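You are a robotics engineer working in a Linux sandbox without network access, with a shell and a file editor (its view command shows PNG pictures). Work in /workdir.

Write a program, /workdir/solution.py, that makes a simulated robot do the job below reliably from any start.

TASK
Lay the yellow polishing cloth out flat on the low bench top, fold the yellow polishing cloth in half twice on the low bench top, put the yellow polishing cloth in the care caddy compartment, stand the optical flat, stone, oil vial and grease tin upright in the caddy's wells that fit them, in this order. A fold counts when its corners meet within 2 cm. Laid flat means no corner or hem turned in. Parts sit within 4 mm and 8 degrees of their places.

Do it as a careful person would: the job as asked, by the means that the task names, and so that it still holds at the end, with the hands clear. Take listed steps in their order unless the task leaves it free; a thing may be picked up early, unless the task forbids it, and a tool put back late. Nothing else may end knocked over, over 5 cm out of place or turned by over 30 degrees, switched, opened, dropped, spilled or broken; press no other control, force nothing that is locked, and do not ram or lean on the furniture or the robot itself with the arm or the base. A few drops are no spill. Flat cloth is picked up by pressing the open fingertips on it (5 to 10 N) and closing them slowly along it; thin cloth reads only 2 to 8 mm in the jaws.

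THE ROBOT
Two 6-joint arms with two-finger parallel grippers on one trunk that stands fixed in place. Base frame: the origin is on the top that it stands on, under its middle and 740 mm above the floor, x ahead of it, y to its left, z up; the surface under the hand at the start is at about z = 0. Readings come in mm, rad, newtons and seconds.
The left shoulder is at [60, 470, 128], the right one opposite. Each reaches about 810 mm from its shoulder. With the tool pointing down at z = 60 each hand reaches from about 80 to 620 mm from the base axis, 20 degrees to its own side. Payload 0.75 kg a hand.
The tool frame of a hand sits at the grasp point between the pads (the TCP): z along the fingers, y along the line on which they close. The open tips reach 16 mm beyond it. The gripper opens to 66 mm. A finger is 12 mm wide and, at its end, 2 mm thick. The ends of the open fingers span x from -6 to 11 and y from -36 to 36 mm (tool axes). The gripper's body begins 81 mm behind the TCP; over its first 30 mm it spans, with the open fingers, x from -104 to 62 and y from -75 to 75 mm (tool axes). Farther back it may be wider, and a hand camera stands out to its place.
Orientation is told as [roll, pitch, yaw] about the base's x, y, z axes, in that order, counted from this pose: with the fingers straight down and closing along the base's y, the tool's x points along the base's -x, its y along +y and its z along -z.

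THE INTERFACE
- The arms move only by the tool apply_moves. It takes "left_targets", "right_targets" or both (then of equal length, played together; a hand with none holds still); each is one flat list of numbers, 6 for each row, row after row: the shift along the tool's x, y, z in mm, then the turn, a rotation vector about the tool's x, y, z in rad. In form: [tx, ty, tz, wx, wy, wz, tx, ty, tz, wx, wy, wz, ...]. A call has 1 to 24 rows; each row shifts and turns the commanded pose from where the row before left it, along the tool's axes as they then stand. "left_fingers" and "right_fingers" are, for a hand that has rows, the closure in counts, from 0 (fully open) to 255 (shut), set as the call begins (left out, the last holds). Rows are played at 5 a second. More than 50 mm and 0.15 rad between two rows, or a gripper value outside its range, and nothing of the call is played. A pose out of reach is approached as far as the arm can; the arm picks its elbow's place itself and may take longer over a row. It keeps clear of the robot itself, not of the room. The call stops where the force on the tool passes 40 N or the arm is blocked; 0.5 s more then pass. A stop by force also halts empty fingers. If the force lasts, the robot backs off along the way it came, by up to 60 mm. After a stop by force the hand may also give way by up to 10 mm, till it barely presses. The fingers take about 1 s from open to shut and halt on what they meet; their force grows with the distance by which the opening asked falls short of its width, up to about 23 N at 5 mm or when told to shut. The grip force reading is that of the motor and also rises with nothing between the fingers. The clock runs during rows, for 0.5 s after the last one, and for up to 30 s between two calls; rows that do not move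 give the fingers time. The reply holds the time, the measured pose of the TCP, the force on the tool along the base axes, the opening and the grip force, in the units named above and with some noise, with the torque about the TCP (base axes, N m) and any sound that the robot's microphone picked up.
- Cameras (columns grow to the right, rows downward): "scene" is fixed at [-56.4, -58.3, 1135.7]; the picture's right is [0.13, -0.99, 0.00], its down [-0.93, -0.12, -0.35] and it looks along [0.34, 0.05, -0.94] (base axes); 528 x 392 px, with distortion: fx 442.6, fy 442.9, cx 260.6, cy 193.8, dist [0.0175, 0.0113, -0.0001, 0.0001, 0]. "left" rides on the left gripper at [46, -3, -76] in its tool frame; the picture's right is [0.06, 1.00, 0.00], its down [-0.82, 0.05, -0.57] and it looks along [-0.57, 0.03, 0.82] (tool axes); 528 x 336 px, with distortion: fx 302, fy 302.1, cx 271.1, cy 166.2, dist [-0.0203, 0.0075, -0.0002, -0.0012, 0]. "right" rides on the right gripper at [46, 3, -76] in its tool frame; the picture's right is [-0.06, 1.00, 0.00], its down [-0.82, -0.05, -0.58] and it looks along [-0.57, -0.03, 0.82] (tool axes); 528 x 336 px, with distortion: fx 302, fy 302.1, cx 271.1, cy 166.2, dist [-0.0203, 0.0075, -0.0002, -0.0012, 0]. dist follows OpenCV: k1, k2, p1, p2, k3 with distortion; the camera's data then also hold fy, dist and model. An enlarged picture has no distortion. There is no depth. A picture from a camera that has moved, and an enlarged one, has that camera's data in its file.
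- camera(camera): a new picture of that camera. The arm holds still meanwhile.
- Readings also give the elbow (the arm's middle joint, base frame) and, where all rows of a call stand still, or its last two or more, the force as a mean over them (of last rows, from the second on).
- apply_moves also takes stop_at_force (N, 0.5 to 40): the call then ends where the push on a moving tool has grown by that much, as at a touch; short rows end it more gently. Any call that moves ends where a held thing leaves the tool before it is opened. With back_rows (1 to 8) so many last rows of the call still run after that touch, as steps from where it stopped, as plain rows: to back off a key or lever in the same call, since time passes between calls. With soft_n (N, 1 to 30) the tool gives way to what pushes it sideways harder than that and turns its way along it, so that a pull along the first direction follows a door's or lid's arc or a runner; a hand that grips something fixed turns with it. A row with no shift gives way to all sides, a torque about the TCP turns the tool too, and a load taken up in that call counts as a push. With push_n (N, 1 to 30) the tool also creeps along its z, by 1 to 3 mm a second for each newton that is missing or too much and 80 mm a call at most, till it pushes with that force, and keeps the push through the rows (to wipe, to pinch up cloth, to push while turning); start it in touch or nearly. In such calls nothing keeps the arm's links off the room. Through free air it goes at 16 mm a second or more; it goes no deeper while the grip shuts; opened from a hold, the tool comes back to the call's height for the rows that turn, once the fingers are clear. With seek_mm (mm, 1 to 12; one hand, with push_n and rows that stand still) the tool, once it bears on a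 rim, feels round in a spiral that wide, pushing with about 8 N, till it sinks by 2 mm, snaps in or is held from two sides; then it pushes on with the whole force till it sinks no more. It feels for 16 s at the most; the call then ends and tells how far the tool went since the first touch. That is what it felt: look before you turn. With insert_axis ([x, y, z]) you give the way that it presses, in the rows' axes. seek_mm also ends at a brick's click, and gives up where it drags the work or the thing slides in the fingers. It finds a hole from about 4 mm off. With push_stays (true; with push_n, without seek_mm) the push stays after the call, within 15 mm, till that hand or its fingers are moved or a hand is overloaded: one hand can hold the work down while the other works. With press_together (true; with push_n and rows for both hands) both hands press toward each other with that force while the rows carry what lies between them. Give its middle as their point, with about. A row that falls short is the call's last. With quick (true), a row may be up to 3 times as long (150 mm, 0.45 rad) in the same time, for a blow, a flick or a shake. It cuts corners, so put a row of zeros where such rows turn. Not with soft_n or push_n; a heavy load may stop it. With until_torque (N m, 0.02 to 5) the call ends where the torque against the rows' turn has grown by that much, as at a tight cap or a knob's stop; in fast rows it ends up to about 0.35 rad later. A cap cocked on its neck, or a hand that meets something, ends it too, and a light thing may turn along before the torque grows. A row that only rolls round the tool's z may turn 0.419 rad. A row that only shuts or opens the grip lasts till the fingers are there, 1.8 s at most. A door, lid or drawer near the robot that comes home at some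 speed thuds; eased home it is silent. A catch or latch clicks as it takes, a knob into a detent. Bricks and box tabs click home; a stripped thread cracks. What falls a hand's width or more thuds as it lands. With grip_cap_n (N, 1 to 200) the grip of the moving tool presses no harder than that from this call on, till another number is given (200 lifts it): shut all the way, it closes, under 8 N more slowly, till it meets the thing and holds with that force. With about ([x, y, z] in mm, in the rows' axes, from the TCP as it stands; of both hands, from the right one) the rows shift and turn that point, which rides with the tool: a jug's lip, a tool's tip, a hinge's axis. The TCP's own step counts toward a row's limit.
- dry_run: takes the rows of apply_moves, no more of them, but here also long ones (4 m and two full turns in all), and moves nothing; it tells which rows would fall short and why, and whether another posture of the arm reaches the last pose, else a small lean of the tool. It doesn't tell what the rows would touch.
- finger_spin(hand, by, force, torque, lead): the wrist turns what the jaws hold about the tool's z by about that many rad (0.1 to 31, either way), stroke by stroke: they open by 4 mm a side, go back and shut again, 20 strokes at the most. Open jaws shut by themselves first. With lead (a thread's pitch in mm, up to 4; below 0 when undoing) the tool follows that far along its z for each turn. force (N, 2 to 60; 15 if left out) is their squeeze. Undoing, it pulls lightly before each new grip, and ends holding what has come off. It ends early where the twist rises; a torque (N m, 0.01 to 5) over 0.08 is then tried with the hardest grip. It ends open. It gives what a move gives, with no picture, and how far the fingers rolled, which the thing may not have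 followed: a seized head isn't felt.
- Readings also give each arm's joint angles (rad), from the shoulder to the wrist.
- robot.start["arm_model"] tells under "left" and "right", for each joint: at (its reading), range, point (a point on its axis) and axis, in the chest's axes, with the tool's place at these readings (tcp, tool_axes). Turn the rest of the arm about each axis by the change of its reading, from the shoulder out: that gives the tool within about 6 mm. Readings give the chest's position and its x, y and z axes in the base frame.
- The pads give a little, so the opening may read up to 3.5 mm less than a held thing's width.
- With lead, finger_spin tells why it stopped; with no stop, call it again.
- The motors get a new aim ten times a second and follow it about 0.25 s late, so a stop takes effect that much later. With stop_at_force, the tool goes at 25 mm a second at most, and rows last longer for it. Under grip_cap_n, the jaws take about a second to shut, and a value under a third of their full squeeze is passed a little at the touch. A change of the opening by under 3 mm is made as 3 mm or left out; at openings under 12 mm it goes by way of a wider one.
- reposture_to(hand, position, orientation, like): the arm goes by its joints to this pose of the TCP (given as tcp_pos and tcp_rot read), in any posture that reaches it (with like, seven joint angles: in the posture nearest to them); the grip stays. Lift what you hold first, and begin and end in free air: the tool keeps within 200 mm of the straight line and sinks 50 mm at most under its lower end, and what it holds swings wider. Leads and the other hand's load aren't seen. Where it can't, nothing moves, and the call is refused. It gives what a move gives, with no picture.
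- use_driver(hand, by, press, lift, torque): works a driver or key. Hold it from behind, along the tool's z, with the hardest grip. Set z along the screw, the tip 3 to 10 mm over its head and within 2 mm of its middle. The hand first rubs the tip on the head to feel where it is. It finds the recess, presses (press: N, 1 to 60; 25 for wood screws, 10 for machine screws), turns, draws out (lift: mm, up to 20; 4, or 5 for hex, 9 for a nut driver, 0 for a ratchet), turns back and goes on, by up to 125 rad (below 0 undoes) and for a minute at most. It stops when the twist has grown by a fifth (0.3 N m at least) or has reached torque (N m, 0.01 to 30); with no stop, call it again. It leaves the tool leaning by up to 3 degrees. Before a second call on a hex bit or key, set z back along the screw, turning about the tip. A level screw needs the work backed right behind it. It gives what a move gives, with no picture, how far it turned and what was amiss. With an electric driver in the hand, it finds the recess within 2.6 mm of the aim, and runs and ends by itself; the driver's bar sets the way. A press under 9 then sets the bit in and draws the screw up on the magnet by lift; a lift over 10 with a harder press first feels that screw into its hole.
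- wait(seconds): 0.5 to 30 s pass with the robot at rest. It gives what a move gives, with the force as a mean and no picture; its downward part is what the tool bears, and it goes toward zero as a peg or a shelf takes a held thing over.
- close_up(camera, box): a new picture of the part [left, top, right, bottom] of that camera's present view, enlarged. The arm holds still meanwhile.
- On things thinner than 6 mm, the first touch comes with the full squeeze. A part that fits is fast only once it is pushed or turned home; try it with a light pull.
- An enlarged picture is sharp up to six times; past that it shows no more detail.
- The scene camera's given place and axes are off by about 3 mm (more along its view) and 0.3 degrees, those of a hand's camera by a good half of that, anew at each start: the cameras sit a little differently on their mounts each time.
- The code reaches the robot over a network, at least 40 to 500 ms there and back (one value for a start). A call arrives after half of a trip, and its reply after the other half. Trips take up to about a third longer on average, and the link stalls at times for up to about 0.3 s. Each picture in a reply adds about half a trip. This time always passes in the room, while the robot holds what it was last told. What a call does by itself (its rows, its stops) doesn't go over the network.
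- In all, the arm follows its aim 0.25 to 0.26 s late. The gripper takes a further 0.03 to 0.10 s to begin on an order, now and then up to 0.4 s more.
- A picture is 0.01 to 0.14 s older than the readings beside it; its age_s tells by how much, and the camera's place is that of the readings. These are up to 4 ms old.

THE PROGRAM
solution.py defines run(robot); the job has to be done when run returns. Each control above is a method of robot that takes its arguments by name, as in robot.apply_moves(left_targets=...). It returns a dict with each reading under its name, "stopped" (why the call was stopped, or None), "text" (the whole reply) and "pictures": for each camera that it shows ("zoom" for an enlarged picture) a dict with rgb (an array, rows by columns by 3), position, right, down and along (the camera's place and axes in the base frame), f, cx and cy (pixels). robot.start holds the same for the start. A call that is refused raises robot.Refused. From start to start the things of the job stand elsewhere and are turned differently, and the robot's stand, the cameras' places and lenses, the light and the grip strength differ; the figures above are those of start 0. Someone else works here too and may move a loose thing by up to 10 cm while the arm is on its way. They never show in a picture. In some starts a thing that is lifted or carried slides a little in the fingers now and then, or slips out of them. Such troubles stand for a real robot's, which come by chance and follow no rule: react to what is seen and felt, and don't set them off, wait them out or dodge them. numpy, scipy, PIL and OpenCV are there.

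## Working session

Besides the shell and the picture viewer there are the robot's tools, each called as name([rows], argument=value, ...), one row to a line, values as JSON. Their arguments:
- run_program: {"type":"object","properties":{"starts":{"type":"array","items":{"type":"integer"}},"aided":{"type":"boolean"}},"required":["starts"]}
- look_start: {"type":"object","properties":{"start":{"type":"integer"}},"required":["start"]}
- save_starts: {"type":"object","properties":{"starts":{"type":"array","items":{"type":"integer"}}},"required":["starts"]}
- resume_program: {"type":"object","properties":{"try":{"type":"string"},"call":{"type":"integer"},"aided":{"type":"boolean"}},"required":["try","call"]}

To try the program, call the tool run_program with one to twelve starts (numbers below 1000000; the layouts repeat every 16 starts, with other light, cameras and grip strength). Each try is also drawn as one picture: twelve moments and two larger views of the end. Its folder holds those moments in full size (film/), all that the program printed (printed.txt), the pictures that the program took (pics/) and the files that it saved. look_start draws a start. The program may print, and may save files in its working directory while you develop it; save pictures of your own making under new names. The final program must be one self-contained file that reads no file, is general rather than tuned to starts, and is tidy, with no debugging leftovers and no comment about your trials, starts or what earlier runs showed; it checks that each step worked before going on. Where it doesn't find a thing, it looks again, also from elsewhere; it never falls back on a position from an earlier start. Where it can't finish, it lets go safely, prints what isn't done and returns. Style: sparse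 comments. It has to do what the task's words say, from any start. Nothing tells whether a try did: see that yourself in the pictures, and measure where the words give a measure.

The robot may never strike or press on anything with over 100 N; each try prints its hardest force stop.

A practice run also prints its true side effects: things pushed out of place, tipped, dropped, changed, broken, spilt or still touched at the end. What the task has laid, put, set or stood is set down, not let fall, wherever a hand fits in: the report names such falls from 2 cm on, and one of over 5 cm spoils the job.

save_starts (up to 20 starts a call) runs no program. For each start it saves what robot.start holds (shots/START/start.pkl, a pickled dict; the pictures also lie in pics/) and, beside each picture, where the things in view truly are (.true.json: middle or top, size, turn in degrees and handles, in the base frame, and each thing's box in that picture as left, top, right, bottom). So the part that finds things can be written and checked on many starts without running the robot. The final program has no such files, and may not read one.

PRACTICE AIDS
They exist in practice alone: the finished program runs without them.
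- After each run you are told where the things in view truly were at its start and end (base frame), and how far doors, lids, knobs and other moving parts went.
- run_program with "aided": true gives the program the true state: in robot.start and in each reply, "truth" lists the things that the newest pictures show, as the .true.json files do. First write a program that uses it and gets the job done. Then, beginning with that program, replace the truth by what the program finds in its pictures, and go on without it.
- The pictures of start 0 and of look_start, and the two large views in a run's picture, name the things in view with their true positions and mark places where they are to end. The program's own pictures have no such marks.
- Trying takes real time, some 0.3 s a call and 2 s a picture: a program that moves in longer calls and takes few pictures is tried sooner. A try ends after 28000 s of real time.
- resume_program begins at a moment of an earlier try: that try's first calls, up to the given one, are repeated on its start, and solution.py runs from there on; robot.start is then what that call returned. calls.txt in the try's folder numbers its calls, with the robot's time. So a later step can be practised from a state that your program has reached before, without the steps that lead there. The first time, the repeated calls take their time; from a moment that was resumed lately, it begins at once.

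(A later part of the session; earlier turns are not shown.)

```bash
cd /workdir; sed -n 420,450p src/40_cloth.py; cat src/30_job.py
```

```text
    def unroll(self, way):
        if self.pinch({"right": tip_pose(at(tip_of(way[-1]), 0) + (10, 0, 0), way[-1][:3, :3])}):
            self.rig.follow({"right": way[-2::-1]}, 18)
        self.put_down(["right"])

    def stow(self, corners):
        """Tows the folded cloth by its closed corner, low over the caddy's wall and into the compartment."""
        rig, arm, caddy = self.rig, self.rig.arm["right"], self.bench.caddy
        closed = min(self.outline.tips(), key=lambda t: t["at"].sum())["at"]
        d = unit(at(self.outline.mid - closed, 0))
        start, mid = at(closed, 0) + 17 * d, apply(caddy, level(TRAY_MID))
        way = max((caddy[:3, :3] @ heading(a) for a in np.radians((45, 135, 225, 315))), key=lambda w: w @ unit(mid - start))
        yaw, twist = bearing(d), wrap(bearing(-way) - bearing(d))
        back, entry, end = start - 30 * d, mid - 190 * way, mid + 94 * way
        stations = [(at(start - 10 * d, 30), 0, -0.15), (at(back, 65), 0, -0.3)]
        stations += [(at(back + (entry - back) * s, 65), s, -0.3) for s in (0.25, 0.5, 0.75, 1.0)]
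        stations += [(at(end - 60 * way, 65), 1, -0.3), (at(end - 20 * way, 25), 1, -0.15), (at(end, 8), 1, 0)]
        poses = [stretch_to(arm, p, leaning(yaw + twist * s, lean)) for p, s, lean in stations]
        if (not self.pinch({"right": tip_pose(start, leaning(yaw, 0))}, 56, 3, (26, 14, 6))
                or st(rig, "shut") or rig.follow({"right": poses[:2]}, 14) or rig.follow({"right": poses[2:7]}, 19)
                or st(rig, "over") or rig.follow({"right": poses[7:]}, 12)):
            return self.put_down(["right"])
        self.let_go(["right"], 50)


# ---------------------------------------------------------------- the bench and the caddy

MAP = Grid((-80, -800), (720, 640), 2.0)
BODY = np.array([[x, y, z] for x in np.linspace(-104, 62, 7) for y in np.linspace(-75, 75, 7) for z in (-81, -111)])

SURVEY = {"left": [(400, 170, -0.2, (0, 0)), (260, 60, -1.6, (0.1, -0.3)), (200, 120, -0.4, (-0.2, 0.1)),
                   (420, 150, -2.2, (0, 0)), (330, 230, -1.0, (0, 0)), (300, 40, 0.5, (0, -0.2))],
          "right": [(190, -110, 1.6, (0, 0)), (270, 50, 0.3, (0.1, 0.4)), (290, -30, 2.2, (0.3, 0.1)),
                    (400, -90, 1.2, (0, 0)), (300, -380, -0.4, (0, 0)), (330, 0, 1.0, (0.2, 0.3))]}


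def hand_points(T, opening):
    """Points on the fingers and the gripper's body."""
    depth = np.array([0, 8, 16, 28, 45, 70.0])
    fingers = [[x + 0.12 * d * np.sign(x), s * (opening / 2 + t * (2 + 0.42 * d)), FINGER_END[2] - d]
               for d in depth for x in (-6, 11) for s in (-1, 1) for t in (0, 1)]
    return apply(T, fingers), apply(T, BODY)


def gap_over(heights, P, most=21.0):
    """About how far these points stay from the things on a height map."""
    for gap in np.arange(0.0, most, 3.0):
        cells = MAP.to_cell(P[:, None, :2] + circle((0, 0), gap, 8)).round().astype(int)
        tops = heights[cells[..., 1].clip(0, MAP.shape[0] - 1), cells[..., 0].clip(0, MAP.shape[1] - 1)]
        if ((tops > 0) & (tops + gap > P[:, 2:])).any():
            return gap - 1.5
    return most


def clearance(heights, T, opening):
    fingers, body = hand_points(T, opening)
    return min(gap_over(heights, np.vstack([fingers, body])), body[:, 2].min())


def hands_apart(A, B):
    """The gap between the bodies of two grippers."""
    gaps = []
    for D in (inv(A) @ B, inv(B) @ A):
        P = apply(D, BODY)
        gaps.append(np.linalg.norm(P - np.clip(P, (-104, -75, -200), (62, 75, -81)), axis=1).min())
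    return min(gaps)


def ease(arm, poses):
    """How comfortably the arm takes all these poses; below 0 it may not."""
    margin = min(arm.margin(T) for T in poses)
    return min(margin, 0.05 + 0.2 * margin, 0.11)


class Bench:
    def __init__(self, rig):
        self.rig = rig
        self.caddy, self.home, self.board, self.parts, self.filled = None, None, None, {}, []

    def well(self, name, yaw=0.0):
        return self.caddy @ flat_pose(*WELLS[name][0], yaw, CADDY_FLOOR + HALF[name][2])

    def overview(self):
        self.rig.park()
        self.rig.scene = self.rig.picture("scene")
        return self.rig.scene

    def calibrate(self):
        """Scales the scene camera by the caddy, maps the bench's grain, and learns from it how each arm's readings err."""
        rig = self.rig
        rig.white = self.overview().white
        rig.scene_scale = self.see_caddy()[1] + 0.001
        self.overview()
        rig.speckles = Speckles(rig.tiles((60, -470), (620, 540)), Grid((0, -560), (680, 600)))
        for hand in HANDS:
            sighted, fixes = False, 0
            for x, y, yaw, lean in SURVEY[hand]:
                rig.travel({hand: pose(vec(x, y, 130), pointing_down(yaw, lean))}, fingers={hand: FULL_OPEN})
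                sighted = sighted or rig.sight_fingers(hand)
                fixes += rig.look(hand).fixed
                log(hand, sighted, fixes, rig.mount_error[hand])
                if fixes >= 3 and sighted:
                    break
            if not fixes:
                raise Failed("the %s hand's camera finds no bearings on the bench" % hand)
            rig.park(hand)

    def see_caddy(self):
        """The caddy's pose, and how large it seems."""
        for _ in range(2):
            guess = guess_caddy(self.overview())
            if guess is not None:
                view = self.rig.zoom(apply(guess, level(rectangle((0, 0), CADDY_HALF + 15), CADDY_TOP)))
                T, share, scale = fit_caddy([view], guess, self.filled, stretch=0.01)
                log("caddy", T[:2, 3], round(math.degrees(yaw_of(T)), 1), round(share, 2), round(scale, 4))
                if share > 0.3:
                    return T, scale
        raise Failed("the caddy is not to be seen")

    def find_caddy(self, touched=False):
        """Finds the caddy. If someone else has moved it, the place where it belongs moves with it."""
        T = self.see_caddy()[0]
        if self.home is None:
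            self.home = T
        elif not touched and norm((T - self.caddy)[:3, 3]) > 25:
            self.home = flat_pose(*(self.home + T - self.caddy)[:2, 3], yaw_of(self.home) + yaw_of(T) - yaw_of(self.caddy))
            log("  home moved", self.home[:2, 3])
        self.caddy = T
        self.parts.update({name: self.well(name) for name in self.filled})
        return T

    def heights(self, *without):
        """A map of how high things stand on the bench."""
        things = [(circle((0, 0), 55), 900.0)]
        for arm in self.rig.arm.values():
            things += [(circle(arm.shoulder[:2], 122), 20.0), (circle(arm.shoulder[:2], 80), 190.0)]
        for T, half, top in ((self.board, BOARD_HALF[:2], 2 * BOARD_HALF[2]), (self.caddy, CADDY_HALF, CADDY_TOP)):
            if T is not None and not (T is self.caddy and "caddy" in without):
                things.append((apply(T, level(rectangle((0, 0), half))), top))
        for name, T in self.parts.items():
            if name not in without:
                P = apply(T, hull_of(name))
                things.append((cv2.convexHull(P[:, :2].astype(np.float32))[:, 0], P[:, 2].max()))
        return np.max([MAP.fill(polygon) * np.float32(top) for polygon, top in things], axis=0)

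    def room(self, *without):
        """A map of how far each place is from things, and from the end of the work area."""
        P = MAP.points()
        free = (self.heights(*without) == 0) & (P[..., 0] < 590) & (P[..., 1] < 530)
        return cv2.distanceTransform(free.astype(np.uint8), cv2.DIST_L2, 5) * MAP.cell

    def floors(self, P):
        """The heights at which a part near this place may rest."""
        near = lambda T, half: T is not None and (abs(apply(inv(T), P)[:2]) < half + 25).all()
        if near(self.caddy, CADDY_HALF):
            return CADDY_FLOOR, CADDY_TOP, 0.0
        return (0.0, 2 * BOARD_HALF[2]) if self.board is None or near(self.board, BOARD_HALF[:2]) else (0.0,)

    def sill(self, P):
        """The height below which a part at this place is hidden in a well."""
        return CADDY_TOP + 2 if any(norm((self.well(name)[:3, 3] - P)[:2]) < 20 for name in WELLS) else -np.inf

    def spots(self, name, views):
        """Places where the pictures seem to show a part, each with the picture that shows it best."""
        P = BENCH.points()
        allowed = (P[..., 0] < 680) & (P[..., 1] < 600) & (np.linalg.norm(P, axis=2) > 70)
        for arm in self.rig.arm.values():
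            allowed &= np.linalg.norm(P - arm.shoulder[:2], axis=2) > 120
        for spot, view in spots_of(name, views, allowed):
            view = copy.copy(view)
            view.floor = self.sill(spot)
            T, quality = fit_part(name, [view], spot, self.floors(spot))
            log("  spot", name, T[:3, 3], round(quality, 2))
            if quality > 0.45:
                yield spot, view, T, quality

    def survey(self):
        """Finds the board and the parts about it."""
        guess = guess_board(self.overview())
        mid = vec(260, 340) if guess is None else guess[:2, 3]
        views = self.rig.tiles(mid - (160, 220), mid + (160, 200))
        self.board = None if guess is None else fit_board(views, guess)[0]
        for name in PARTS:
            for _, _, T, quality in self.spots(name, views):
                if quality > 0.55:
                    self.parts[name] = T
                    break

    def hitches(self):
        """Stretches of wall that the fingers can grip, as (middle, outward bearing, thickness) in the caddy's frame."""
        wall = CADDY_HALF[0] - TRAY_HALF
        for s in np.arange(-84.0, 85.0, 12.0):
            yield vec(s, wall / 2 - CADDY_HALF[1]), -math.pi / 2, wall
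            for side in (-1, 1):
                yield vec(side * (CADDY_HALF[0] - wall / 2), TRAY_MID[1] + s), math.pi / 2 * (1 - side), wall
        for mid, size in WELLS.values():
            rim = mid[1] + np.max(size)
            yield vec(mid[0], (rim + CADDY_HALF[1]) / 2), math.pi / 2, CADDY_HALF[1] - rim

    def plan_tow(self, start, goal):
        way, heights, best = unit(goal[:2, 3] - start[:2, 3]), self.heights("caddy"), (-np.inf,)
        for mid, outward, wall in self.hitches():
            pull = unit(start[:2, :2] @ mid) @ way
            if abs(pull) < 0.9:
                continue
            for hand, side, lean in ((h, s, k) for h in HANDS for s in (-1, 1) for k in np.arange(-0.6, 0.61, 0.15)):
                grip = tip_pose(at(mid, CADDY_TOP - 10), leaning(outward + side * math.pi / 2, lean))
                poses = [start @ grip, shifted(start @ grip, 50 * UP), goal @ grip, shifted(goal @ grip, 50 * UP)]
                comfort = ease(self.rig.arm[hand], poses)
                score = 5 * comfort - math.acos(abs(pull)) + 0.3 * (pull > 0) - 0.2 * abs(lean)
                if comfort > 0 and score > best[0] and clearance(heights, start @ grip, wall + 16) > 4:
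                    best = (score, hand, grip, wall)
        return best[1:]

    def slide_caddy(self, place, within=12.0):
        """Tows the caddy by its wall to the pose that place() gives."""
        rig = self.rig
        for _ in range(6):
            start, goal = self.caddy, place()
            if norm(goal[:2, 3] - start[:2, 3]) < within:
                return
            for share in (1.0, 0.75, 0.5, 0.25):
                end = between(start, goal, share)
                plan = self.plan_tow(start, end)
                if plan:
                    break
            else:
                break
            hand, grip, wall = plan
            opening = wall + 16
            rig.travel({hand: shifted(start @ grip, 55 * UP)}, fingers={hand: FULL_OPEN})
            view = rig.look(hand)
            seen, share, _ = fit_caddy([view], start, self.filled, (5, 3, 2))
            log("tow", hand, grip[:3, 3], seen[:2, 3] - start[:2, 3], share)
            touched = share > 0.3 and norm(seen[:2, 3] - start[:2, 3]) < 8
            if touched:
                T = start @ grip
                rig.lower({hand: T}, (30, 17, 0), fingers={hand: opening})
                rig.grip({hand: 0}, 3)
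                log("  grip", rig.width(hand), wall, rig.where(hand)[:3, 3] - T[:3, 3])
                if abs(rig.width(hand) - wall) < 5:
                    stop = rig.follow({hand: [end @ grip]}, 16)
                    log("  towed", stop, rig.where(hand)[:3, 3] - (end @ grip)[:3, 3], rig.force(hand), rig.width(hand))
                    rig.follow({hand: [end @ grip]}, 16)
                rig.grip({hand: opening}, 3)
                rig.follow({hand: [shifted(rig.where(hand), 50 * UP)]}, 20)
            self.find_caddy(touched)
        if norm(place()[:2, 3] - self.caddy[:2, 3]) > 3 * within:
            raise Failed("the caddy could not be slid")
```

```bash
cd /workdir; cat src/50_parts.py
```

```text
# ---------------------------------------------------------------- standing the parts in their wells

STAGE = vec(275, 0)
HOVER = 55.0
LEANS = np.arange(-0.675, 0.91, 0.075)


def backed(T, by):
    return shifted(T, -by * T[:3, 2])


def is_upright(T):
    return T[2, 2] > 0.97


def grasps(name, T):
    """Poses that grip the part, each with the part's width there and a drawback."""
    half, axis = HALF[name], T[:3, 2]
    if name == "stone":
        lines = [(T[:3, k], 2 * half[k], 0.1 * k + abs(T[2, k])) for k in range(3) if abs(T[2, k]) < 0.6]
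    elif is_upright(T):
        lines = [(heading(a), 2 * half[0], 0.0) for a in np.radians(np.arange(0, 180, 15))]
    else:
        lines = [(unit(np.cross(axis, UP)), 2 * half[0], 0.0)] if axis[2] > -0.97 else [(heading(a), 2 * half[0], 0.0) for a in range(3)]
        lines += [(axis, 2 * half[2], 1.0)] * int(abs(axis[2]) < 0.1 and name != "vial")
    for (line, width, drawback), side, lean in itertools.product(lines, (1, -1), LEANS[1::2] if is_upright(T) else LEANS):
        y, z = side * line, unit(line[2] * line - UP)
        R = turn(-lean * y) @ np.column_stack([np.cross(y, z), y, z])
        if is_upright(T):
            tip = T[:3, 3] + UP * (max(20.0, half[2]) - half[2] + 6 * math.cos(lean)) + 6 * R[:, 2]
            yield tip_pose(tip, R), width, drawback + 0.5 * abs(lean)
            continue
        room = T[2, 3] - 3 - 5 * abs(R[2, 0]) - abs(line[2]) * (width / 2 + 8)
        deepest = min(8.0, (min(room, height_of(name, T[:3, :3]) - 3 - 5 * abs(R[2, 0]))) / -R[2, 2])
        for depth in (deepest, deepest - 6, deepest - 11):
            if depth > -4:
                yield tip_pose(T[:3, 3] + depth * R[:, 2], R), width, drawback + 0.5 * abs(lean) + 0.12 * (deepest - depth)


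def hide(view, points):
    outline = cv2.convexHull(view.project(points).clip(-2000, 2000).round().astype(np.int32))
    view.hidden = view.hidden | (cv2.dilate(cv2.fillConvexPoly(np.zeros(view.hidden.shape, np.uint8), outline, 1), disc(5)) > 0)


def sight(name, view, T, reach, free):
    """Finds the part anew within reach of where it was; returns its pose and how well it fits."""
    layers = layers_of(name, [view])
    shifts = Grid((-reach, -reach), (reach + 1, reach + 1)).points().reshape(-1, 2) @ free[:2, :3]
    T = shifted(T, shifts[(contrasts(name, layers, T, shifts, 1.5) - 0.004 * np.linalg.norm(shifts, axis=1)).argmax()])
    T = refine(name, layers, T, (3, 2, 1.5, 1), free)
    return T, contrast(name, layers, T)


class Parts:
    def __init__(self, bench):
        self.bench, self.rig = bench, bench.rig
        self.random, self.whim = np.random.default_rng(0), 0.0

    def zoom(self, P, half):
        return self.rig.zoom(np.vstack([level(rectangle(P[:2], half), z) for z in (0, 80)]))

    def viewpoints(self, P):
        """The hand that can look at this place from two sides, and its poses for that."""
        heights = self.bench.heights()
        for hand in sorted(HANDS, key=lambda h: norm((P - self.rig.arm[h].shoulder)[:2])):
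            arm = self.rig.arm[hand]
            poses = [stretch_to(arm, at(P - 55 * heading(yaw), 112), pointing_down(yaw)) for yaw in np.radians(np.arange(0, 360, 15))]
            poses = [T for T in poses if ease(arm, [T]) > 0.04 and norm((T[:3, 3] - arm.shoulder)[:2]) > 195
                     and clearance(heights, T, FULL_OPEN) > 8]
            if poses:
                off = self.whim * self.random.normal()
                return hand, [min(poses, key=lambda T: abs(arm.inverse(T)[0][5] - roll - off)) for roll in (-1.1, 1.1)]
        return None, []

    def find(self, name):
        """Looks for the part where it was and then everywhere, and fits its pose from three sides."""
        bench, rig = self.bench, self.rig
        bench.overview()
        last = bench.parts.pop(name, None)
        searches = [] if last is None else [lambda: [self.zoom(last[:3, 3], 70)],
                                            lambda: rig.tiles(last[:2, 3] - 150, last[:2, 3] + 150, 260)]
        for search in searches + [lambda: rig.tiles((40, -700), (660, 580), 300)]:
            for spot, view, T, _ in list(bench.spots(name, search())):
                hand, poses = self.viewpoints(spot)
                views = [view]
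                for pose_ in poses:
                    rig.travel({hand: pose_}, 128, fingers={hand: FULL_OPEN})
                    views.append(rig.look(hand))
                for view in views:
                    view.floor = bench.sill(spot)
                T, quality = fit_part(name, views, spot, bench.floors(spot))
                log(" found", name, T[:3, 3], T[:3, 2].round(2).tolist(), round(quality, 2), [v.fixed for v in views[1:]])
                dbg_part(rig, name, views, T)
                if quality > 0.5:
                    bench.parts[name] = self.top_up(name, T, views)
                    return bench.parts[name]
            bench.overview()
        raise Failed("the %s is not to be seen" % name)

    def top_up(self, name, T, views):
        """Settles which end is the top, for parts whose outline does not tell."""
        if name in ("flat", "stone"):
            board = self.bench.board
            away = 0.0 if board is None else unit(at(board[:3, :3] @ (apply(inv(board), T[:3, 3]) / BOARD_HALF ** 2), 0)) @ T[:3, 2]
            glass = glass_up(views, T) if name == "flat" else 0.0
            log("  top", round(glass, 3), round(away, 2))
            if 100 * glass + 2 * T[2, 2] + 0.5 * away < 0:
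                return T @ pose(0, turn([0, math.pi, 0]))
        return T

    def rating(self, hand, T, width, heights):
        """How well the hand gets to this grip, or None if it does not."""
        arm, hover = self.rig.arm[hand], backed(T, HOVER)
        comfort = ease(arm, [T, hover, shifted(T, 60 * UP)])
        if comfort <= 0:
            return None
        gap = min(clearance(heights, T, min(width + 16, FULL_OPEN)), clearance(heights, hover, FULL_OPEN) + 3)
        if gap > 1:
            return 5 * comfort + min(gap, 14) / 14 - 0.1 * abs(arm.inverse(T)[0][5]) + self.whim * self.random.random()

    def best_move(self, name, goals, heights, steady=False):
        """The hand, grip, width and goal with which the part is best taken and set down."""
        T, around, picks, best = self.bench.parts[name], self.bench.heights(name), [], (-np.inf,)
        for hand, (grip, width, drawback) in itertools.product(HANDS, list(grasps(name, T))):
            tilted = [(goal @ inv(T) @ grip)[2, :3] for goal in goals[:1]]
            if not goals or abs(tilted[0][1]) > 0.2 or tilted[0][2] > (-0.9 if steady else -0.55):
                continue
            rating = self.rating(hand, grip, width, around)
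            if rating is not None:
                picks.append((rating - drawback, hand, grip, width))
        for score, hand, grip, width in sorted(picks, key=lambda pick: -pick[0])[:24]:
            for goal in goals:
                place = goal @ inv(T) @ grip
                rating = self.rating(hand, place, width - 6, heights)
                if rating is not None and score + rating - 0.5 * math.acos(min(1.0, -place[2, 2])) > best[0]:
                    best = (score + rating - 0.5 * math.acos(min(1.0, -place[2, 2])), hand, grip, width, goal)
        return best[1:]

    def plan_seating(self, name):
        if not is_upright(self.bench.parts[name]):
            return None
        yaws = np.radians(np.arange(0, 360, 180 if name == "stone" else 15))
        return self.best_move(name, [self.bench.well(name, yaw) for yaw in yaws], self.bench.heights(name, "caddy"), True)

    def handy(self, name, T):
        """Whether the part stands, or lies so that a hand can take it at the slant needed to stand it up."""
        slanted = [grip for grip, _, _ in grasps(name, T) if -0.8 < grip[:3, 2] @ T[:3, 2] < -0.72]
        return is_upright(T) or any(ease(arm, [grip, backed(grip, HOVER)]) > 0.1 for arm in self.rig.arm.values() for grip in slanted)

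    def plan_staging(self, name):
        """A move to the free middle of the bench that stands the part up, or else lays it there more handily."""
        T, P = self.bench.parts[name], MAP.points()
        score = np.minimum(self.bench.room(name), 130) - 0.4 * np.linalg.norm(P - STAGE - 60 * self.whim * self.random.normal(size=2), axis=2)
        spot = P[np.unravel_index(score.argmax(), score.shape)]
        tilt = math.acos(np.clip(T[2, 2], -1, 1))
        across = T[:3, 1] if tilt > 2.9 else unit(np.cross(T[:3, 2], UP))
        for by in (tilt, 0.0) if tilt < 1.85 else (tilt - math.pi / 2, 0.0):
            R = turn(across * by) @ T[:3, :3]
            goals = [pose(at(spot, height_of(name, R)), turn(yaw * UP) @ R) for yaw in np.radians(np.arange(0, 360, 20))]
            plan = self.best_move(name, [goal for goal in goals if self.handy(name, goal)], self.bench.heights(name))
            if plan:
                return plan
        raise Failed("the %s cannot be gripped where it is" % name)

    def holds(self, hand, width):
        return abs(self.rig.width(hand) - width + 1.5) < 4.5

    def take(self, name, hand, grip, width):
        """Grips the part; returns where it sits in the hand, or None if it was not where it had been seen."""
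        rig, T = self.rig, self.bench.parts[name]
        rig.park(other(hand))
        rig.travel({hand: backed(grip, HOVER)}, 140, fingers={hand: FULL_OPEN})
        view = rig.look(hand)
        view.floor = self.bench.sill(T[:3, 3])
        seen, quality = sight(name, view, T, 8, SLIDE)
        log("  hover", seen[:3, 3] - T[:3, 3], round(math.degrees(norm(turn_of(seen[:3, :3] @ T[:3, :3].T)))), round(quality, 2), view.fixed)
        dbg_part(rig, name, [view], seen)
        if quality < 0.45:
            return None
        grip = seen @ inv(T) @ grip
        opening = min(width + 16, FULL_OPEN)
        if not rig.lower({hand: grip}, (36, 18, 7, 0), -grip[:3, 2], fingers={hand: opening}):
            rig.grip({hand: 0}, 5)
            log("  grip", rig.width(hand), width, rig.where(hand)[:3, 3] - grip[:3, 3])
            if self.holds(hand, width):
                held = inv(rig.where(hand)) @ seen
                held[1, 3] = 0.0
                return self.in_hand(name, hand, held, SLIDE, 0.0)
        self.release(hand, opening)
        return None

    def release(self, hand, opening):
        rig = self.rig
        rig.grip({hand: min(opening, FULL_OPEN)}, 3)
        rig.follow({hand: [rig.within_reach(hand, shifted(backed(rig.where(hand), HOVER), 12 * UP))]}, 14)

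    def carry(self, name, hand, held, goal):
        """Brings the part to the goal, as low as the things on the way allow."""
        rig, heights, hull = self.rig, self.bench.heights(name), apply(held, hull_of(name))
        end = goal @ inv(held)
        for height in np.arange(max(rig.where(hand)[2, 3] + 20, end[2, 3]), 200, 12):
            way = rig.route({hand: end}, height)[hand][:-1]
            marks = [between(A, B, s) for A, B in zip(way, way[1:]) for s in (0, 0.25, 0.5, 0.75)]
            if all(clearance(heights, T, rig.width(hand)) > 7 and gap_over(heights, apply(T, hull), 12) > 7
                   and apply(T, hull)[:, 2].min() > 10 for T in marks):
                break
        log("  carry", height)
        rig.follow({hand: way[:1]}, 14)
        try:
            rig.travel({hand: end}, height, 28)
        except Failed:
            if rig.width(hand) > 8:
                raise

    def in_hand(self, name, hand, held, free, gain):
        """Where the part sits in the hand: as before, unless the camera shows a place that fits better by gain."""
        view = self.rig.look(hand)
        T = self.rig.where(hand)
        before = contrast(name, layers_of(name, [view]), T @ held)
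        seen, quality = sight(name, view, T @ held, 8 if gain else 2, free)
        D = inv(T) @ seen
        log("  held", (D - held)[:3, 3], round(math.degrees(norm(turn_of(D[:3, :3] @ held[:3, :3].T))), 1), round(before, 2), round(quality, 2), view.fixed, self.rig.width(hand))
        dbg_part(self.rig, name, [view], seen)
        return inv(T) @ seen if quality > max(0.55 + gain, before + gain) else held

    def set_down(self, name, hand, held, width, goal):
        rig = self.rig
        self.carry(name, hand, held, shifted(goal, 22 * UP))
        holding = self.holds(hand, width)
        if holding:
            x, y, z = rig.where(hand)[:3, :3].T
            held = self.in_hand(name, hand, held, np.array([[*x, 0, 0, 0], [*z, 0, 0, 0], [0, 0, 0, *y]]), 0.15)
            rig.lower({hand: goal @ inv(held)}, (12, 4, 0, -1))
            log("  down", (rig.where(hand) @ held - goal)[:3, 3])
        self.bench.parts[name] = goal
        self.release(hand, width + 20)
        return holding

    def sink(self, hand, T):
        """Lets the hand down to the pose, feeling for the well if the part bears on its rim."""
        rig, down = self.rig, (-T[2, :3]).tolist()
        above = lambda: (rig.where(hand) - T)[2, 3]
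        for _ in range(3):
            before = above()
            rig.play({hand: [None] * 10}, push_n=4, insert_axis=down)
            log("  pushed", (rig.where(hand) - T)[:3, 3])
            if above() < 2 or above() > before - 2:
                break
        if above() > 4:
            rig.play({hand: [None] * 5}, push_n=8, seek_mm=4, insert_axis=down)
            log("  sought", (rig.where(hand) - T)[:3, 3], rig.state["stopped"])
        return above() < 8

    def insert(self, name, hand, held, width, goal):
        """Puts the part in its well, which it finds from the hand; returns whether it went down to the floor."""
        rig, bench, depth = self.rig, self.bench, CADDY_TOP - CADDY_FLOOR
        self.carry(name, hand, held, shifted(goal, (depth + 20) * UP))
        if not self.holds(hand, width):
            self.release(hand, FULL_OPEN)
            return False
        view = rig.look(hand)
        for other_name, T in {**bench.parts, name: rig.where(hand) @ held}.items():
            if norm(T[:3, 3] - goal[:3, 3]) < 200:
                hide(view, apply(T, hull_of(other_name)))
        caddy, share, _ = fit_caddy([view], bench.caddy, bench.filled, (5, 3, 2, 1.2))
        seen = caddy @ inv(bench.caddy) @ goal
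        log("  well", (seen - goal)[:3, 3], round(math.degrees(yaw_of(caddy) - yaw_of(bench.caddy)), 1), round(share, 2))
        dbg_caddy(view, caddy)
        if share > 0.25 and norm((seen - goal)[:3, 3]) < 9:
            T = seen @ inv(held)
            rig.lower({hand: T}, (depth + 12, depth + 7, depth + 3))
            log("  above", (rig.where(hand) - T)[:3, 3])
            if self.sink(hand, T) and self.holds(hand, width):
                bench.parts[name] = goal
                self.release(hand, width + 8)
                return True
        rig.follow({hand: [rig.within_reach(hand, shifted(rig.where(hand), 40 * UP))]}, 14)
        self.set_down(name, hand, held, width, self.taken_from)
        return False

    def seated(self, name):
        """Whether the scene camera shows the part upright on its well's floor."""
        well = self.bench.well(name)
        view = self.zoom(well[:3, 3], 50)
        view.floor = CADDY_TOP + 2
        T, quality = sight(name, view, well, 6, SLIDE)
        log(" seated", name, (T - well)[:3, 3], round(quality, 2))
        return quality > (0.15 if name == "flat" else 0.4) and norm((T - well)[:3, 3]) < 4.5

    def seat(self, name):
        bench, staged = self.bench, False
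        for attempt in range(9):
            self.whim = min(0.2 * max(attempt - 2, 0), 0.8)
            if not staged:
                self.find(name)
            plan = self.plan_seating(name)
            if plan:
                bench.find_caddy()
                plan = self.plan_seating(name)
            hand, grip, width, goal = plan or self.plan_staging(name)
            log(" move", name, hand, bool(plan), tip_of(grip), grip[:3, 2].round(2).tolist(), goal[:3, 3], "t", self.rig.state["time_s"])
            self.taken_from, staged = bench.parts[name], False
            held = self.take(name, hand, grip, width)
            if held is None:
                continue
            if not plan:
                staged = self.set_down(name, hand, held, width, goal) and is_upright(goal)
            elif self.insert(name, hand, held, width, goal):
                bench.find_caddy()
                if self.seated(name):
                    return bench.filled.append(name)
        raise Failed("the %s is not in its well" % name)
```

```bash
cd /workdir; cat src/20_see.py; cat exp/dbg.py; cat exp/e47.py exp/e50.py
```

```text
# ---------------------------------------------------------------- finding things

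BENCH = Grid((0, -760), (720, 640), 4.0)
CADDY_HALF = vec(115, 150)
CADDY_TOP, CADDY_FLOOR = 22.0, 5.0
TRAY_MID, TRAY_HALF = vec(0, -35), 108.4
WELLS = {"flat": (vec(-84.1, 112), 23.3), "stone": (vec(-21.3, 112), vec(10.5, 26.5)),
         "vial": (vec(30.5, 112), 15.3), "tin": (vec(88.4, 112), 19.3)}


def white_of(view):
    """The bench top's colour in this picture."""
    top = BENCH.warp(view, view.rgb)[20:140, 70:320].reshape(-1, 3).astype(float)
    top = top[top.min(1) > 40]
    top = top[np.ptp(top, axis=1) < 0.3 * top.mean(1)]
    if len(top) < 30:
        return np.full(3, 200.0)
    return np.median(top[top.mean(1) >= np.percentile(top.mean(1), 40)], axis=0)


def colours(view):
    """Masks of the colours that the things have."""
    hue, sat, val = cv2.split(cv2.cvtColor((view.rgb / view.white).astype(np.float32), cv2.COLOR_RGB2HSV))
    band = lambda lo, hi: (hue - lo) % 360 < hi - lo
    return {"yellow": band(35, 66) & (sat > 0.42) & (val > 0.16),
            "wood": band(12, 35) & (sat > 0.3) & (sat < 0.7) & (val > 0.42),
            "green": band(95, 175) & (sat > 0.18) & (val > 0.12)}


def rectangle(mid, half):
    return np.asarray(mid, float) + np.array([[-1, -1], [1, -1], [1, 1], [-1, 1]]) * half


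def circle(mid, radius, count=32):
    a = np.linspace(0, 2 * math.pi, count, endpoint=False)
    return np.asarray(mid, float) + radius * np.c_[np.cos(a), np.sin(a)]


def level(P, z=0.0):
    P = np.asarray(P, float)
    return np.concatenate([P[..., :2], np.full(P.shape[:-1] + (1,), z)], -1)


def flat_pose(x, y, yaw, z=0.0):
    return pose(vec(x, y, z), turn([0, 0, yaw]))


def yaw_of(T):
    return bearing(T[:3, 0])


def along_outline(polygon, spacing=6.0, skip=3.0):
    """Points on a counter-clockwise polygon's sides, and the sides' outward normals."""
    points, normals = [], []
    for a, b in zip(polygon, np.roll(polygon, -1, 0)):
        d, length = unit(b - a), norm(b - a)
        marks = np.linspace(skip, length - skip, max(2, int(length / spacing))) if length > 3 * skip else [length / 2]
        points += [a + d * s for s in marks]
        normals += [(d[1], -d[0])] * len(marks)
    return np.array(points), np.array(normals)


def best_match(layers, reach, yaws):
    """The level pose at which painted patterns fit top views best; layers are (top view, paint(grid, pose))."""
    n = math.ceil(reach / BENCH.cell)
    patch = Grid(-np.full(2, n * BENCH.cell), np.full(2, (n + 0.5) * BENCH.cell), BENCH.cell)
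    best = (-np.inf, None)
    for yaw in yaws:
        T = flat_pose(0, 0, yaw)
        score = sum(cv2.filter2D(top, -1, paint(patch, T).astype(np.float32), borderType=cv2.BORDER_CONSTANT)
                    for top, paint in layers)
        _, most, _, cell = cv2.minMaxLoc(score)
        if most > best[0]:
            best = (most, flat_pose(*BENCH.to_world(cell), yaw))
    return best[0] * BENCH.cell ** 2, best[1]


def edge_offsets(view, uv, normals, reach, darker=False):
    """How far (px) along each normal the strongest edge lies, and how strong it is."""
    steps = np.arange(-reach - 1, reach + 1.01, 0.5)
    path = (uv[:, None] + normals[:, None] * steps[:, None]).astype(np.float32)
    profile = np.sqrt(cv2.remap(view.rgb.astype(np.float32, copy=False), path[..., 0], path[..., 1], cv2.INTER_LINEAR))
    slope = ndimage.gaussian_filter1d(profile, 1.6, axis=1, order=1)
    strength = (np.maximum(-slope.sum(2), 0) / 1.7 if darker else np.linalg.norm(slope, axis=2))[:, 1:-1]
    steps = steps[1:-1]
    i = np.argmax(strength * np.exp(-0.5 * (steps / reach) ** 2), axis=1).clip(1, len(steps) - 2)
    a, b, c = (strength[np.arange(len(i)), i + k] for k in (-1, 0, 1))
    inside = ((path > 1) & (path < [view.w - 2, view.h - 2])).all((1, 2))
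    peak = (b >= a) & (b >= c) & inside
    return steps[i] + 0.25 * ((a - c) / np.minimum(a - 2 * b + c, -1e-6)).clip(-2, 2), b * peak


def fit_edges(views, edges, x, spread, reaches, darker=False):
    """Moves the parameters x till edges(x, view) -> (points, tangents, shifts by x) lie on the pictures' edges.

    Returns them with the share of points that found their edge."""
    start, x, share = np.array(x, float), np.array(x, float), 0.0
    for reach in reaches:
        rows, misses, total = [], [], 0
        for view in views:
            P, N, shift = edges(x, view)
            uv = view.project(P)
            keep = view.shows(uv) & ((P - view.eye) @ view.T[:3, 2] > 20)
            if keep.sum() < 4:
                continue
            P, N, shift, uv = P[keep], N[keep], shift[keep], uv[keep]
            tangent = view.project(P + N) - uv
            n = tangent[:, ::-1] * [1, -1] / np.linalg.norm(tangent, axis=1, keepdims=True).clip(1e-6)
            scale = np.median(view.K[0, 0] / ((P - view.eye) @ view.T[:3, 2]))
            offset, strength = edge_offsets(view, uv, n, max(2.0, reach * scale), darker)
            slopes = np.stack([((view.project(P + 0.01 * shift[:, k]) - uv) * n).sum(1) / 0.01
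                               for k in range(len(x))], 1)
            good = strength > 0.12
            rows.append(slopes[good] / scale)
            misses.append(offset[good] / scale)
            total += len(P)
        if not rows or sum(map(len, misses)) < 8:
            return x, 0.0
        A, y, step = np.vstack(rows), np.concatenate(misses), np.zeros(len(x))
        for _ in range(6):
            w = 4 / (1 + ((y - A @ step) / max(0.4, reach / 4)) ** 2)
            step = np.linalg.solve(A.T @ (A * w[:, None]) + np.diag(1 / np.square(spread)),
                                   A.T @ (w * y) + (start - x) / np.square(spread))
        x += step
        share = (abs(y - A @ step) < 0.8).sum() / total
    return x, share


def well_outline(name):
    mid, size = WELLS[name]
    return rectangle(mid, size) if name == "stone" else circle(mid, size, 40)


def paint_caddy(grid, T, wood):
    place = lambda polygon: apply(T, level(polygon))
    holes = grid.fill(place(rectangle(TRAY_MID, TRAY_HALF)))
    for name in WELLS:
        grid.fill(place(well_outline(name)), holes)
    top = grid.fill(place(rectangle((0, 0), CADDY_HALF))) * (1.0 - holes)
    return 3 * top - holes if wood else holes - top


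def guess_caddy(view):
    masks = colours(view)
    layers = [(BENCH.warp(view, masks[c].astype(np.float32), CADDY_TOP), lambda g, T, w=c == "wood": paint_caddy(g, T, w))
              for c in ("wood", "green")]
    score, T = best_match(layers, 195, np.radians(np.arange(0, 360, 4)))
    return T if score > 20000 else None


def fit_caddy(views, T, filled=(), reaches=(9, 6, 3, 2, 1.5), stretch=1e-4):
    """Fits the caddy to the rims of its empty hollows and its far sides; returns its pose, the fit's share and its scale."""
    hollows = [rectangle(TRAY_MID, TRAY_HALF)] + [well_outline(name) for name in WELLS if name not in filled]
    rims, normals = (np.vstack(a) for a in zip(*(along_outline(hollow, 4.0, 2.0) for hollow in hollows)))
    sides, outward = along_outline(rectangle((0, 0), CADDY_HALF), 4.0, 10.0)

    def edges(x, view):
        M = flat_pose(*x[:3])
        far = ((apply(inv(M), view.eye)[:2] - sides) * outward).sum(1) < 0
        P, N = (level(np.vstack(a)) @ M[:3, :3].T for a in ((rims, sides[far]), (normals, outward[far])))
        return (x[3] * P + at(x, CADDY_TOP), np.cross(UP, N),
                np.stack([P * 0 + (1, 0, 0), P * 0 + (0, 1, 0), np.cross(UP, P), P], 1))

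    x, share = fit_edges(views, edges, [*T[:2, 3], yaw_of(T), 1.0], (10, 10, 0.1, stretch), reaches, darker=True)
    return flat_pose(*x[:3]), share, x[3]


class Outline:
    """The cloth's outline on the bench."""

    def __init__(self, view, z=2.0):
        self.view, self.grid = view, Grid((-40, -760), (740, 640), 1.0)
        yellow = self.grid.warp(view, colours(view)["yellow"].astype(np.float32), z) > 0.5
        mask = cv2.morphologyEx(yellow.astype(np.uint8), cv2.MORPH_CLOSE, disc(2))
        contours = cv2.findContours(mask, cv2.RETR_EXTERNAL, cv2.CHAIN_APPROX_NONE)[0]
        contour = max(contours, key=cv2.contourArea, default=None)
        self.area = 0.0 if contour is None else cv2.contourArea(contour)
        if self.area < 500:
            return
        self.mask = cv2.drawContours(np.zeros_like(mask), [contour], 0, 1, -1)
        P = ndimage.gaussian_filter1d(self.grid.to_world(contour[:, 0]), 1.0, axis=0, mode="wrap")
        P = np.vstack([P, P[:1]])[::1 if cv2.contourArea(P.astype(np.float32), True) > 0 else -1]
        run = np.r_[0, np.cumsum(np.linalg.norm(np.diff(P, axis=0), axis=1))]
        self.points = np.c_[tuple(np.interp(np.arange(0, run[-1]), run, P[:, k]) for k in (0, 1))]
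        self.mid = self.grid.to_world(np.argwhere(self.mask).mean(0)[::-1])

    def covers(self, P):
        return self.grid.sample(self.mask, P) > 0.5

    def angles(self, near, far):
        """The inner angle at each point, between the stretches from near to far mm on either side."""
        a, b = (np.roll(self.points, k * far, 0) - np.roll(self.points, k * near, 0) for k in (-1, 1))
        return (np.arctan2(b[:, 1], b[:, 0]) - np.arctan2(a[:, 1], a[:, 0])) % (2 * math.pi), a, b

    def lying_flat(self):
        """Where the outline casts no shade, as a hem on the bench does not and a fold does."""
        along = np.roll(self.points, -4, 0) - np.roll(self.points, 4, 0)
        out = along[:, ::-1] * [1, -1] / np.linalg.norm(along, axis=1, keepdims=True).clip(1e-6)
        grey = (self.grid.warp(self.view, self.view.rgb) / self.view.white).mean(2).astype(np.float32)
        near = np.median([self.grid.sample(grey, self.points + out * d) for d in (4, 5, 6, 7)], axis=0)
        gap = cv2.distanceTransform(1 - self.mask, cv2.DIST_L2, 3)
        bare = ((gap > 16) & (gap < 50) & (grey > 0.7)).astype(np.float32)
        bench = cv2.blur(grey * bare, (81, 81)) / (cv2.blur(bare, (81, 81)) + 1e-6)
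        shade = 1 - near / self.grid.sample(bench, self.points).clip(0.5)
        return np.clip((0.14 - ndimage.median_filter(shade, 15, mode="wrap")) / 0.08, 0, 1)

    def hem(self, i, way, flat):
        """The stretch of outline that runs straight and flat from point i."""
        order = (i + way * np.arange(min(len(self.points) // 2, 335))) % len(self.points)
        P, flat, end = self.points[order], flat[order], 30
        for k in range(30, len(P), 3):
            d = unit(P[k] - P[0])
            if abs((P[:k] - P[0]) @ [d[1], -d[0]]).max() > 5.0 + 0.025 * k:
                break
            if flat[:k].mean() > 0.6 and (flat[k - 20:k].mean() > 0.5 or k > 270):
                end = k
        return P[:end]

    def tips(self):
        """The outline's convex corners, with how much (0 to 1) each looks like one of the cloth's own."""
        close, wide = self.angles(0, 9)[0], self.angles(0, 24)[0]
        sides, a, _ = self.angles(5, 30)
        bend, flat, found = close + wide, self.lying_flat(), []
        for i in np.flatnonzero((bend == ndimage.minimum_filter1d(bend, 41, mode="wrap")) & (wide < 2.5)):
            lying = [flat[(i + way * np.arange(4, 34)) % len(flat)].mean() for way in (1, -1)]
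            doubt = 2.5 * abs(sides[i] - math.pi / 2) + 3.3 * max(close[i], 1.5) - 0.9 * min(lying) - 2.1 * max(lying)
            own = 1 / (1 + math.exp(doubt - 5.5))
            found.append({"at": self.points[i], "angle": sides[i], "own": own,
                          "inward": turn([0, 0, sides[i] / 2])[:2, :2] @ unit(a[i]),
                          "hems": {way: self.hem(i, way, flat) for way in (1, -1)}})
        return found

    def quadrangle(self):
        """The corners where the outline's four sides meet, and how far the cloth stays away from each."""
        box = cv2.boxPoints(cv2.minAreaRect(self.points.astype(np.float32))).astype(float)
        lines = []
        for a, b in zip(box, np.roll(box, -1, 0)):
            d, length = unit(b - a), norm(b - a)
            s, off = (self.points - a) @ d, abs((self.points - a) @ [d[1], -d[0]])
            side = self.points[(s > 0.15 * length) & (s < 0.85 * length) & (off < 30)]
            line = cv2.fitLine(side.astype(np.float32), cv2.DIST_HUBER, 1.0, 0.01, 0.001).ravel() if len(side) > 20 else (*d, *a)
            lines.append(np.cross([line[2], line[3], 1.0], [line[2] + line[0], line[3] + line[1], 1.0]))
        meet = np.cross(np.roll(lines, 1, 0), lines)
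        corners = meet[:, :2] / np.where(abs(meet[:, 2:]) > 0.1, meet[:, 2:], 0.1)
        return corners, np.linalg.norm(self.points - corners[:, None], axis=2).min(1)

    def hold_near(self, tip, toward, span):
        """Where fingers span mm apart, closing across the direction toward, find cloth near this tip."""
        side, offsets = vec(-toward[1], toward[0]), np.arange(-90.0, 91.0)
        for inset in range(20, 80, 2):
            line = tip + inset * toward + offsets[:, None] * side
            room = ndimage.minimum_filter1d(self.covers(line).astype(np.uint8), int(span) + 4) > 0
            room &= abs(offsets) < span / 2
            if room.any():
                return line[room][np.argmin(abs(offsets[room]))]
        return tip + 40 * toward


def low_rays(view, near):
    """Rays to the lowest tips of the hanging cloth, the lowest first; near is a point about under it."""
    mask = cv2.morphologyEx(colours(view)["yellow"].astype(np.uint8), cv2.MORPH_OPEN, np.ones((2, 2), np.uint8))
    contours = cv2.findContours(mask, cv2.RETR_EXTERNAL, cv2.CHAIN_APPROX_NONE)[0]
    uv = max(contours, key=cv2.contourArea, default=np.zeros((0, 1, 2)))[:, 0].astype(float)
    if len(uv) < 120:
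        return []
    rays, ahead = view.rays(ndimage.gaussian_filter1d(uv, 1.5, axis=0, mode="wrap")), unit(at(near - view.eye, 0))
    P = view.eye + rays * ((near - view.eye) @ ahead / (rays @ ahead))[:, None]
    z = P[:, 2]
    low = np.flatnonzero((z == ndimage.minimum_filter1d(z, 41, mode="wrap")) & (z < z.min() + 45))
    return [(view.eye, P[i]) for i in low[np.argsort(z[low])]]


def crossing(a, b):
    """Where two rays, each given by two points, pass closest, and by how much they miss."""
    u, v = unit(a[1] - a[0]), unit(b[1] - b[0])
    s, t = np.linalg.lstsq(np.c_[u, -v], b[0] - a[0], rcond=None)[0]
    p, q = a[0] + s * u, b[0] + t * v
    return (p + q) / 2, norm(p - q)
import pickle, time
np.set_printoptions(precision=1, suppress=True, linewidth=200)
_log = open('log.txt', 'a')
def log(*a):
    print(*a, file=_log, flush=True)
def truth(rig):
    return {t['name'].split()[-1]: t for t in rig.state.get('truth', [])}
def dump(name, obj):
    pickle.dump(obj, open(name + '.pkl', 'wb'))
def save(name, view):
    cv2.imwrite(name + '.png', (view.rgb if hasattr(view, 'rgb') else view)[..., ::-1])
def corners(rig):
    return np.array(truth(rig)['cloth']['own_corners'])
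def box(c, a, b=None, zs=(0,)):
    b = a if b is None else b
    return np.array([[c[0] + i * a, c[1] + j * b, z] for i in (-1, 1) for j in (-1, 1) for z in zs])
def show(cloth, name):
    rig = cloth.rig; sh = cloth.outline
    g = Grid(sh.mid - 240, sh.mid + 240, 1.0)
    im = g.warp(sh.view, sh.view.rgb, 2)
    for t in sh.tips():
        c = tuple(g.to_cell(t['at']).astype(int).tolist()); cv2.circle(im, c, 5, (255, 0, 0), 1)
    if truth(rig):
        C = corners(rig)
        for k, c in enumerate(C): cv2.drawMarker(im, tuple(g.to_cell(c).astype(int).tolist()), (0, 0, 255), cv2.MARKER_CROSS, 9, 2)
        log(name, C.astype(int).tolist(), 'sides', np.linalg.norm(C - np.roll(C, -1, 0), axis=1), truth(rig)['cloth']['lies_open'], 'top', truth(rig)['cloth']['top_z'])
    log(name, 'area', round(sh.area), 't', rig.state['time_s'], 'call', rig.calls)
    save(name, im[::-1, ::-1])
    dump(name, (sh.view.__dict__, rig.white, truth(rig)))
_call = Rig.call
def _counted(self, name, **a):
    self.calls = getattr(self, 'calls', 0) + 1
    r = _call(self, name, **a)
    if r.get('stopped'): log('    STOP', self.calls, r['stopped'], [self.width(h) for h in HANDS])
    return r
Rig.call = _counted
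def true_left_limit(rig):
    T = truth(rig); b = T['board']
    ys = [apply(flat_pose(*b['centre'][:2], math.radians(b['yaw'])), level(rectangle((0, 0), vec(130, 40))))[:, 1].min()]
    ys += [T[n]['centre'][1] - 38 for n in ('flat', 'stone', 'vial', 'tin') if n in T]
    return min(170, min(ys) - 15)
_play = Rig.play
def _checked(self, paths, fingers=None, **o):
    s = _play(self, paths, fingers, **o)
    for h, p in paths.items():
        if p[-1] is not None and not s and norm(p[-1][:3, 3] - self.where(h)[:3, 3]) > 30:
            log('SHORT', h, p[-1][:3, 3], self.where(h)[:3, 3], 'call', self.calls, [l for l in self.state['text'].split('\n') if not l.startswith(('left', 'right', 'chest', 'time', 'truth'))][:3])
    return s
Rig.play = _checked
def variant():
    L=eval(open('/workdir/exp/var.txt').read())
    if isinstance(L,dict): return L
    k=int(open('/workdir/exp/count.txt').read()); open('/workdir/exp/count.txt','w').write(str(k+1))
    V={**L[0],**L[k%len(L)]}; log(V); return V
def rect(cloth,name):
    sh=cloth.look(); show(cloth,name)
    r=cv2.minAreaRect(sh.points.astype(np.float32)); log('rect',np.r_[r[0],r[1],r[2]]); return r
def st(rig,name):
    rig.picture('scene'); log('  ',name,corners(rig).astype(int).tolist(),[rig.width(h) for h in HANDS],[tip_of(rig.where(h)).round().astype(int).tolist() for h in HANDS])

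def dump_cal(rig):
    dump('cal', ((rig.speckles.map.astype(np.float16), rig.speckles.known), {h: (rig.arm[h].fit, rig.arm[h].doubt) for h in HANDS}, rig.scene.__dict__, rig.mount_error, rig.scene_scale))
def restore(rig, run):
    c = pickle.load(open('/workdir/runs/%s/cal.pkl' % run, 'rb')); (m, k), fits, scene = c[:3]
    rig.speckles = Speckles([], Grid((0, -560), (680, 600))); rig.speckles.map, rig.speckles.known = m.astype(np.float32), k
    for h in HANDS: rig.arm[h].fit, rig.arm[h].doubt = fits[h]
    rig.scene.__dict__.update(scene); rig.white = rig.scene.white = white_of(rig.scene)
    if len(c) > 4: rig.scene_scale = c[4]
    if len(c) > 3: rig.mount_error = c[3]
    else:
        for h,x in (('left',vec(1.0,2.0,0.4)),('right',vec(-0.3,-0.6,-0.6))):
            rig.mount_error[h]=x; rig.arm[h].fit[12:15]+=x/1.5

_n = [0]
def dbg_low(view, rays):
    im = view.rgb.copy()
    for r in rays: cv2.circle(im, tuple(view.project(r[1]).astype(int).tolist()), 5, (255, 0, 0), 1)
    _n[0] += 1; save('low%02d' % _n[0], im[::-1, ::-1])

def dbg_zoom(rig, name, mid, half):
    v = rig.zoom(level(vec(*mid) + rectangle((0, 0), half))); save(name, v); dump(name, (v.__dict__, rig.white, truth(rig)))

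_pn = [0]
def dbg_part(rig, name, views, T):
    _pn[0] += 1; ims = []
    for v in views:
        im = v.rgb.copy()
        for b in BANDS[name]:
            P, D = rim_of(name, b, apply(inv(T), v.eye))
            for q in v.project(apply(T, P)):
                if abs(q).max() < 5000: cv2.circle(im, (int(q[0] + .5), int(q[1] + .5)), 1, (255, 0, 255), -1)
        ims.append(cv2.resize(im, (528, 336)))
    save('p%02d' % _pn[0], np.hstack(ims)); dump('p%02d' % _pn[0], (name, [v.__dict__ for v in views], T, truth(rig)))
    t = truth(rig).get(name)
    if t: log('    truth', t['centre'], t['yaw'], t['tilt'], 'p%02d' % _pn[0])
def dbg_caddy(v, T):
    im = v.rgb.copy(); im[v.hidden] //= 2
    for o in [rectangle(TRAY_MID, TRAY_HALF)] + [well_outline(n) for n in WELLS]:
        for q in v.project(apply(T, level(along_outline(o, 4.0, 2.0)[0], CADDY_TOP))):
            if abs(q).max() < 5000: cv2.circle(im, (int(q[0] + .5), int(q[1] + .5)), 1, (0, 255, 255), -1)
    save('w%02d' % _pn[0], im); dump('w%02d' % _pn[0], (v.__dict__, T))

def run(robot):
    import traceback
    try: main(robot)
    except Exception as e:
        log('CRASH', traceback.format_exc()); print('CRASH', e)
def aside(bench, cloth):
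    T = bench.caddy
    top = apply(T, level(rectangle((0, 0), CADDY_HALF)))[:, 1].max() - T[1, 3]
    return flat_pose(np.clip(T[0, 3], 380, 410), min(T[1, 3], cloth.limit - 500 - top), yaw_of(T))

def report(rig):
    rig.picture('scene'); T = truth(rig); c = T['caddy']; C = flat_pose(*c['centre'][:2], math.radians(c['yaw']))
    return {n: (np.r_[apply(inv(C), vec(*T[n]['centre'])) - at(WELLS[n][0], CADDY_FLOOR + HALF[n][2])].round().astype(int).tolist(), T[n]['tilt']) for n in PARTS if n in T}

def main(robot):
    import traceback
    rig = Rig(robot); bench = Bench(rig)
    bench.calibrate()
    bench.find_caddy()
    bench.survey()
    cloth = Cloth(bench); goal = aside(bench, cloth)
    bench.slide_caddy(lambda: goal); dump_cal(rig)
    for _ in range(4):
        hand = cloth.lift(cloth.look().tips())
        if hand:
            s = np.sign(rig.arm[hand].shoulder[1])
            rig.travel({hand: cloth.hanging(hand, vec(340, s * 780, 480))}, 480); rig.grip({hand: 66}, 8); rig.park()
            break
    dump('bench', (bench.home, bench.caddy, bench.board, bench.parts, cloth.y)); log('PARTS from call', rig.calls, rig.state['time_s'])
    parts = Parts(bench)
    for name in PARTS:
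        try:
            parts.seat(name)
        except Exception as e:
            log('FAILED', name, traceback.format_exc()); print('FAILED', name, e)
        log('DONE', name, rig.calls, rig.state['time_s'])
    bench.find_caddy()
    bench.slide_caddy(lambda: bench.home); rig.park()
    log('END', report(rig), (bench.caddy - bench.home)[:2, 3], rig.state['time_s'])
def setup(robot, RUN):
    rig = Rig(robot); restore(rig, RUN); bench = Bench(rig)
    bench.home, bench.caddy, bench.board, bench.parts, y = pickle.load(open('/workdir/runs/%s/bench.pkl' % RUN, 'rb'))
    return rig, bench, Cloth(bench)

def main(robot):
    V = variant(); rig, bench, cloth = setup(robot, V['run'])
    sh = cloth.look(); Q, gaps = sh.quadrangle(); log(Q, gaps); show(cloth, 'c0')
    cloth.halve(Q, -1, FOLD_X, V['spare'])
    cloth.let_go(["left"], away=(-12, 0, 0)); rig.park("left"); st(rig, 'left')
    way = cloth.arc()
    rig.follow({'right': way}, 15); st(rig, 'roll1')
    rig.follow({'right': way[-2::-1] + [tip_pose(vec(FOLD_X, cloth.y - 142, 12), leaning(-math.pi / 2, 0))]}, 15); st(rig, 'back')
    cloth.roll(way)
    cloth.look(4); show(cloth, 'c1')
    cloth.unroll(way)
    cloth.look(); show(cloth, 'c2')
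    cloth.step()
    sh = cloth.look(); Q, gaps = sh.quadrangle(); log(Q, gaps); show(cloth, 'c3')
```

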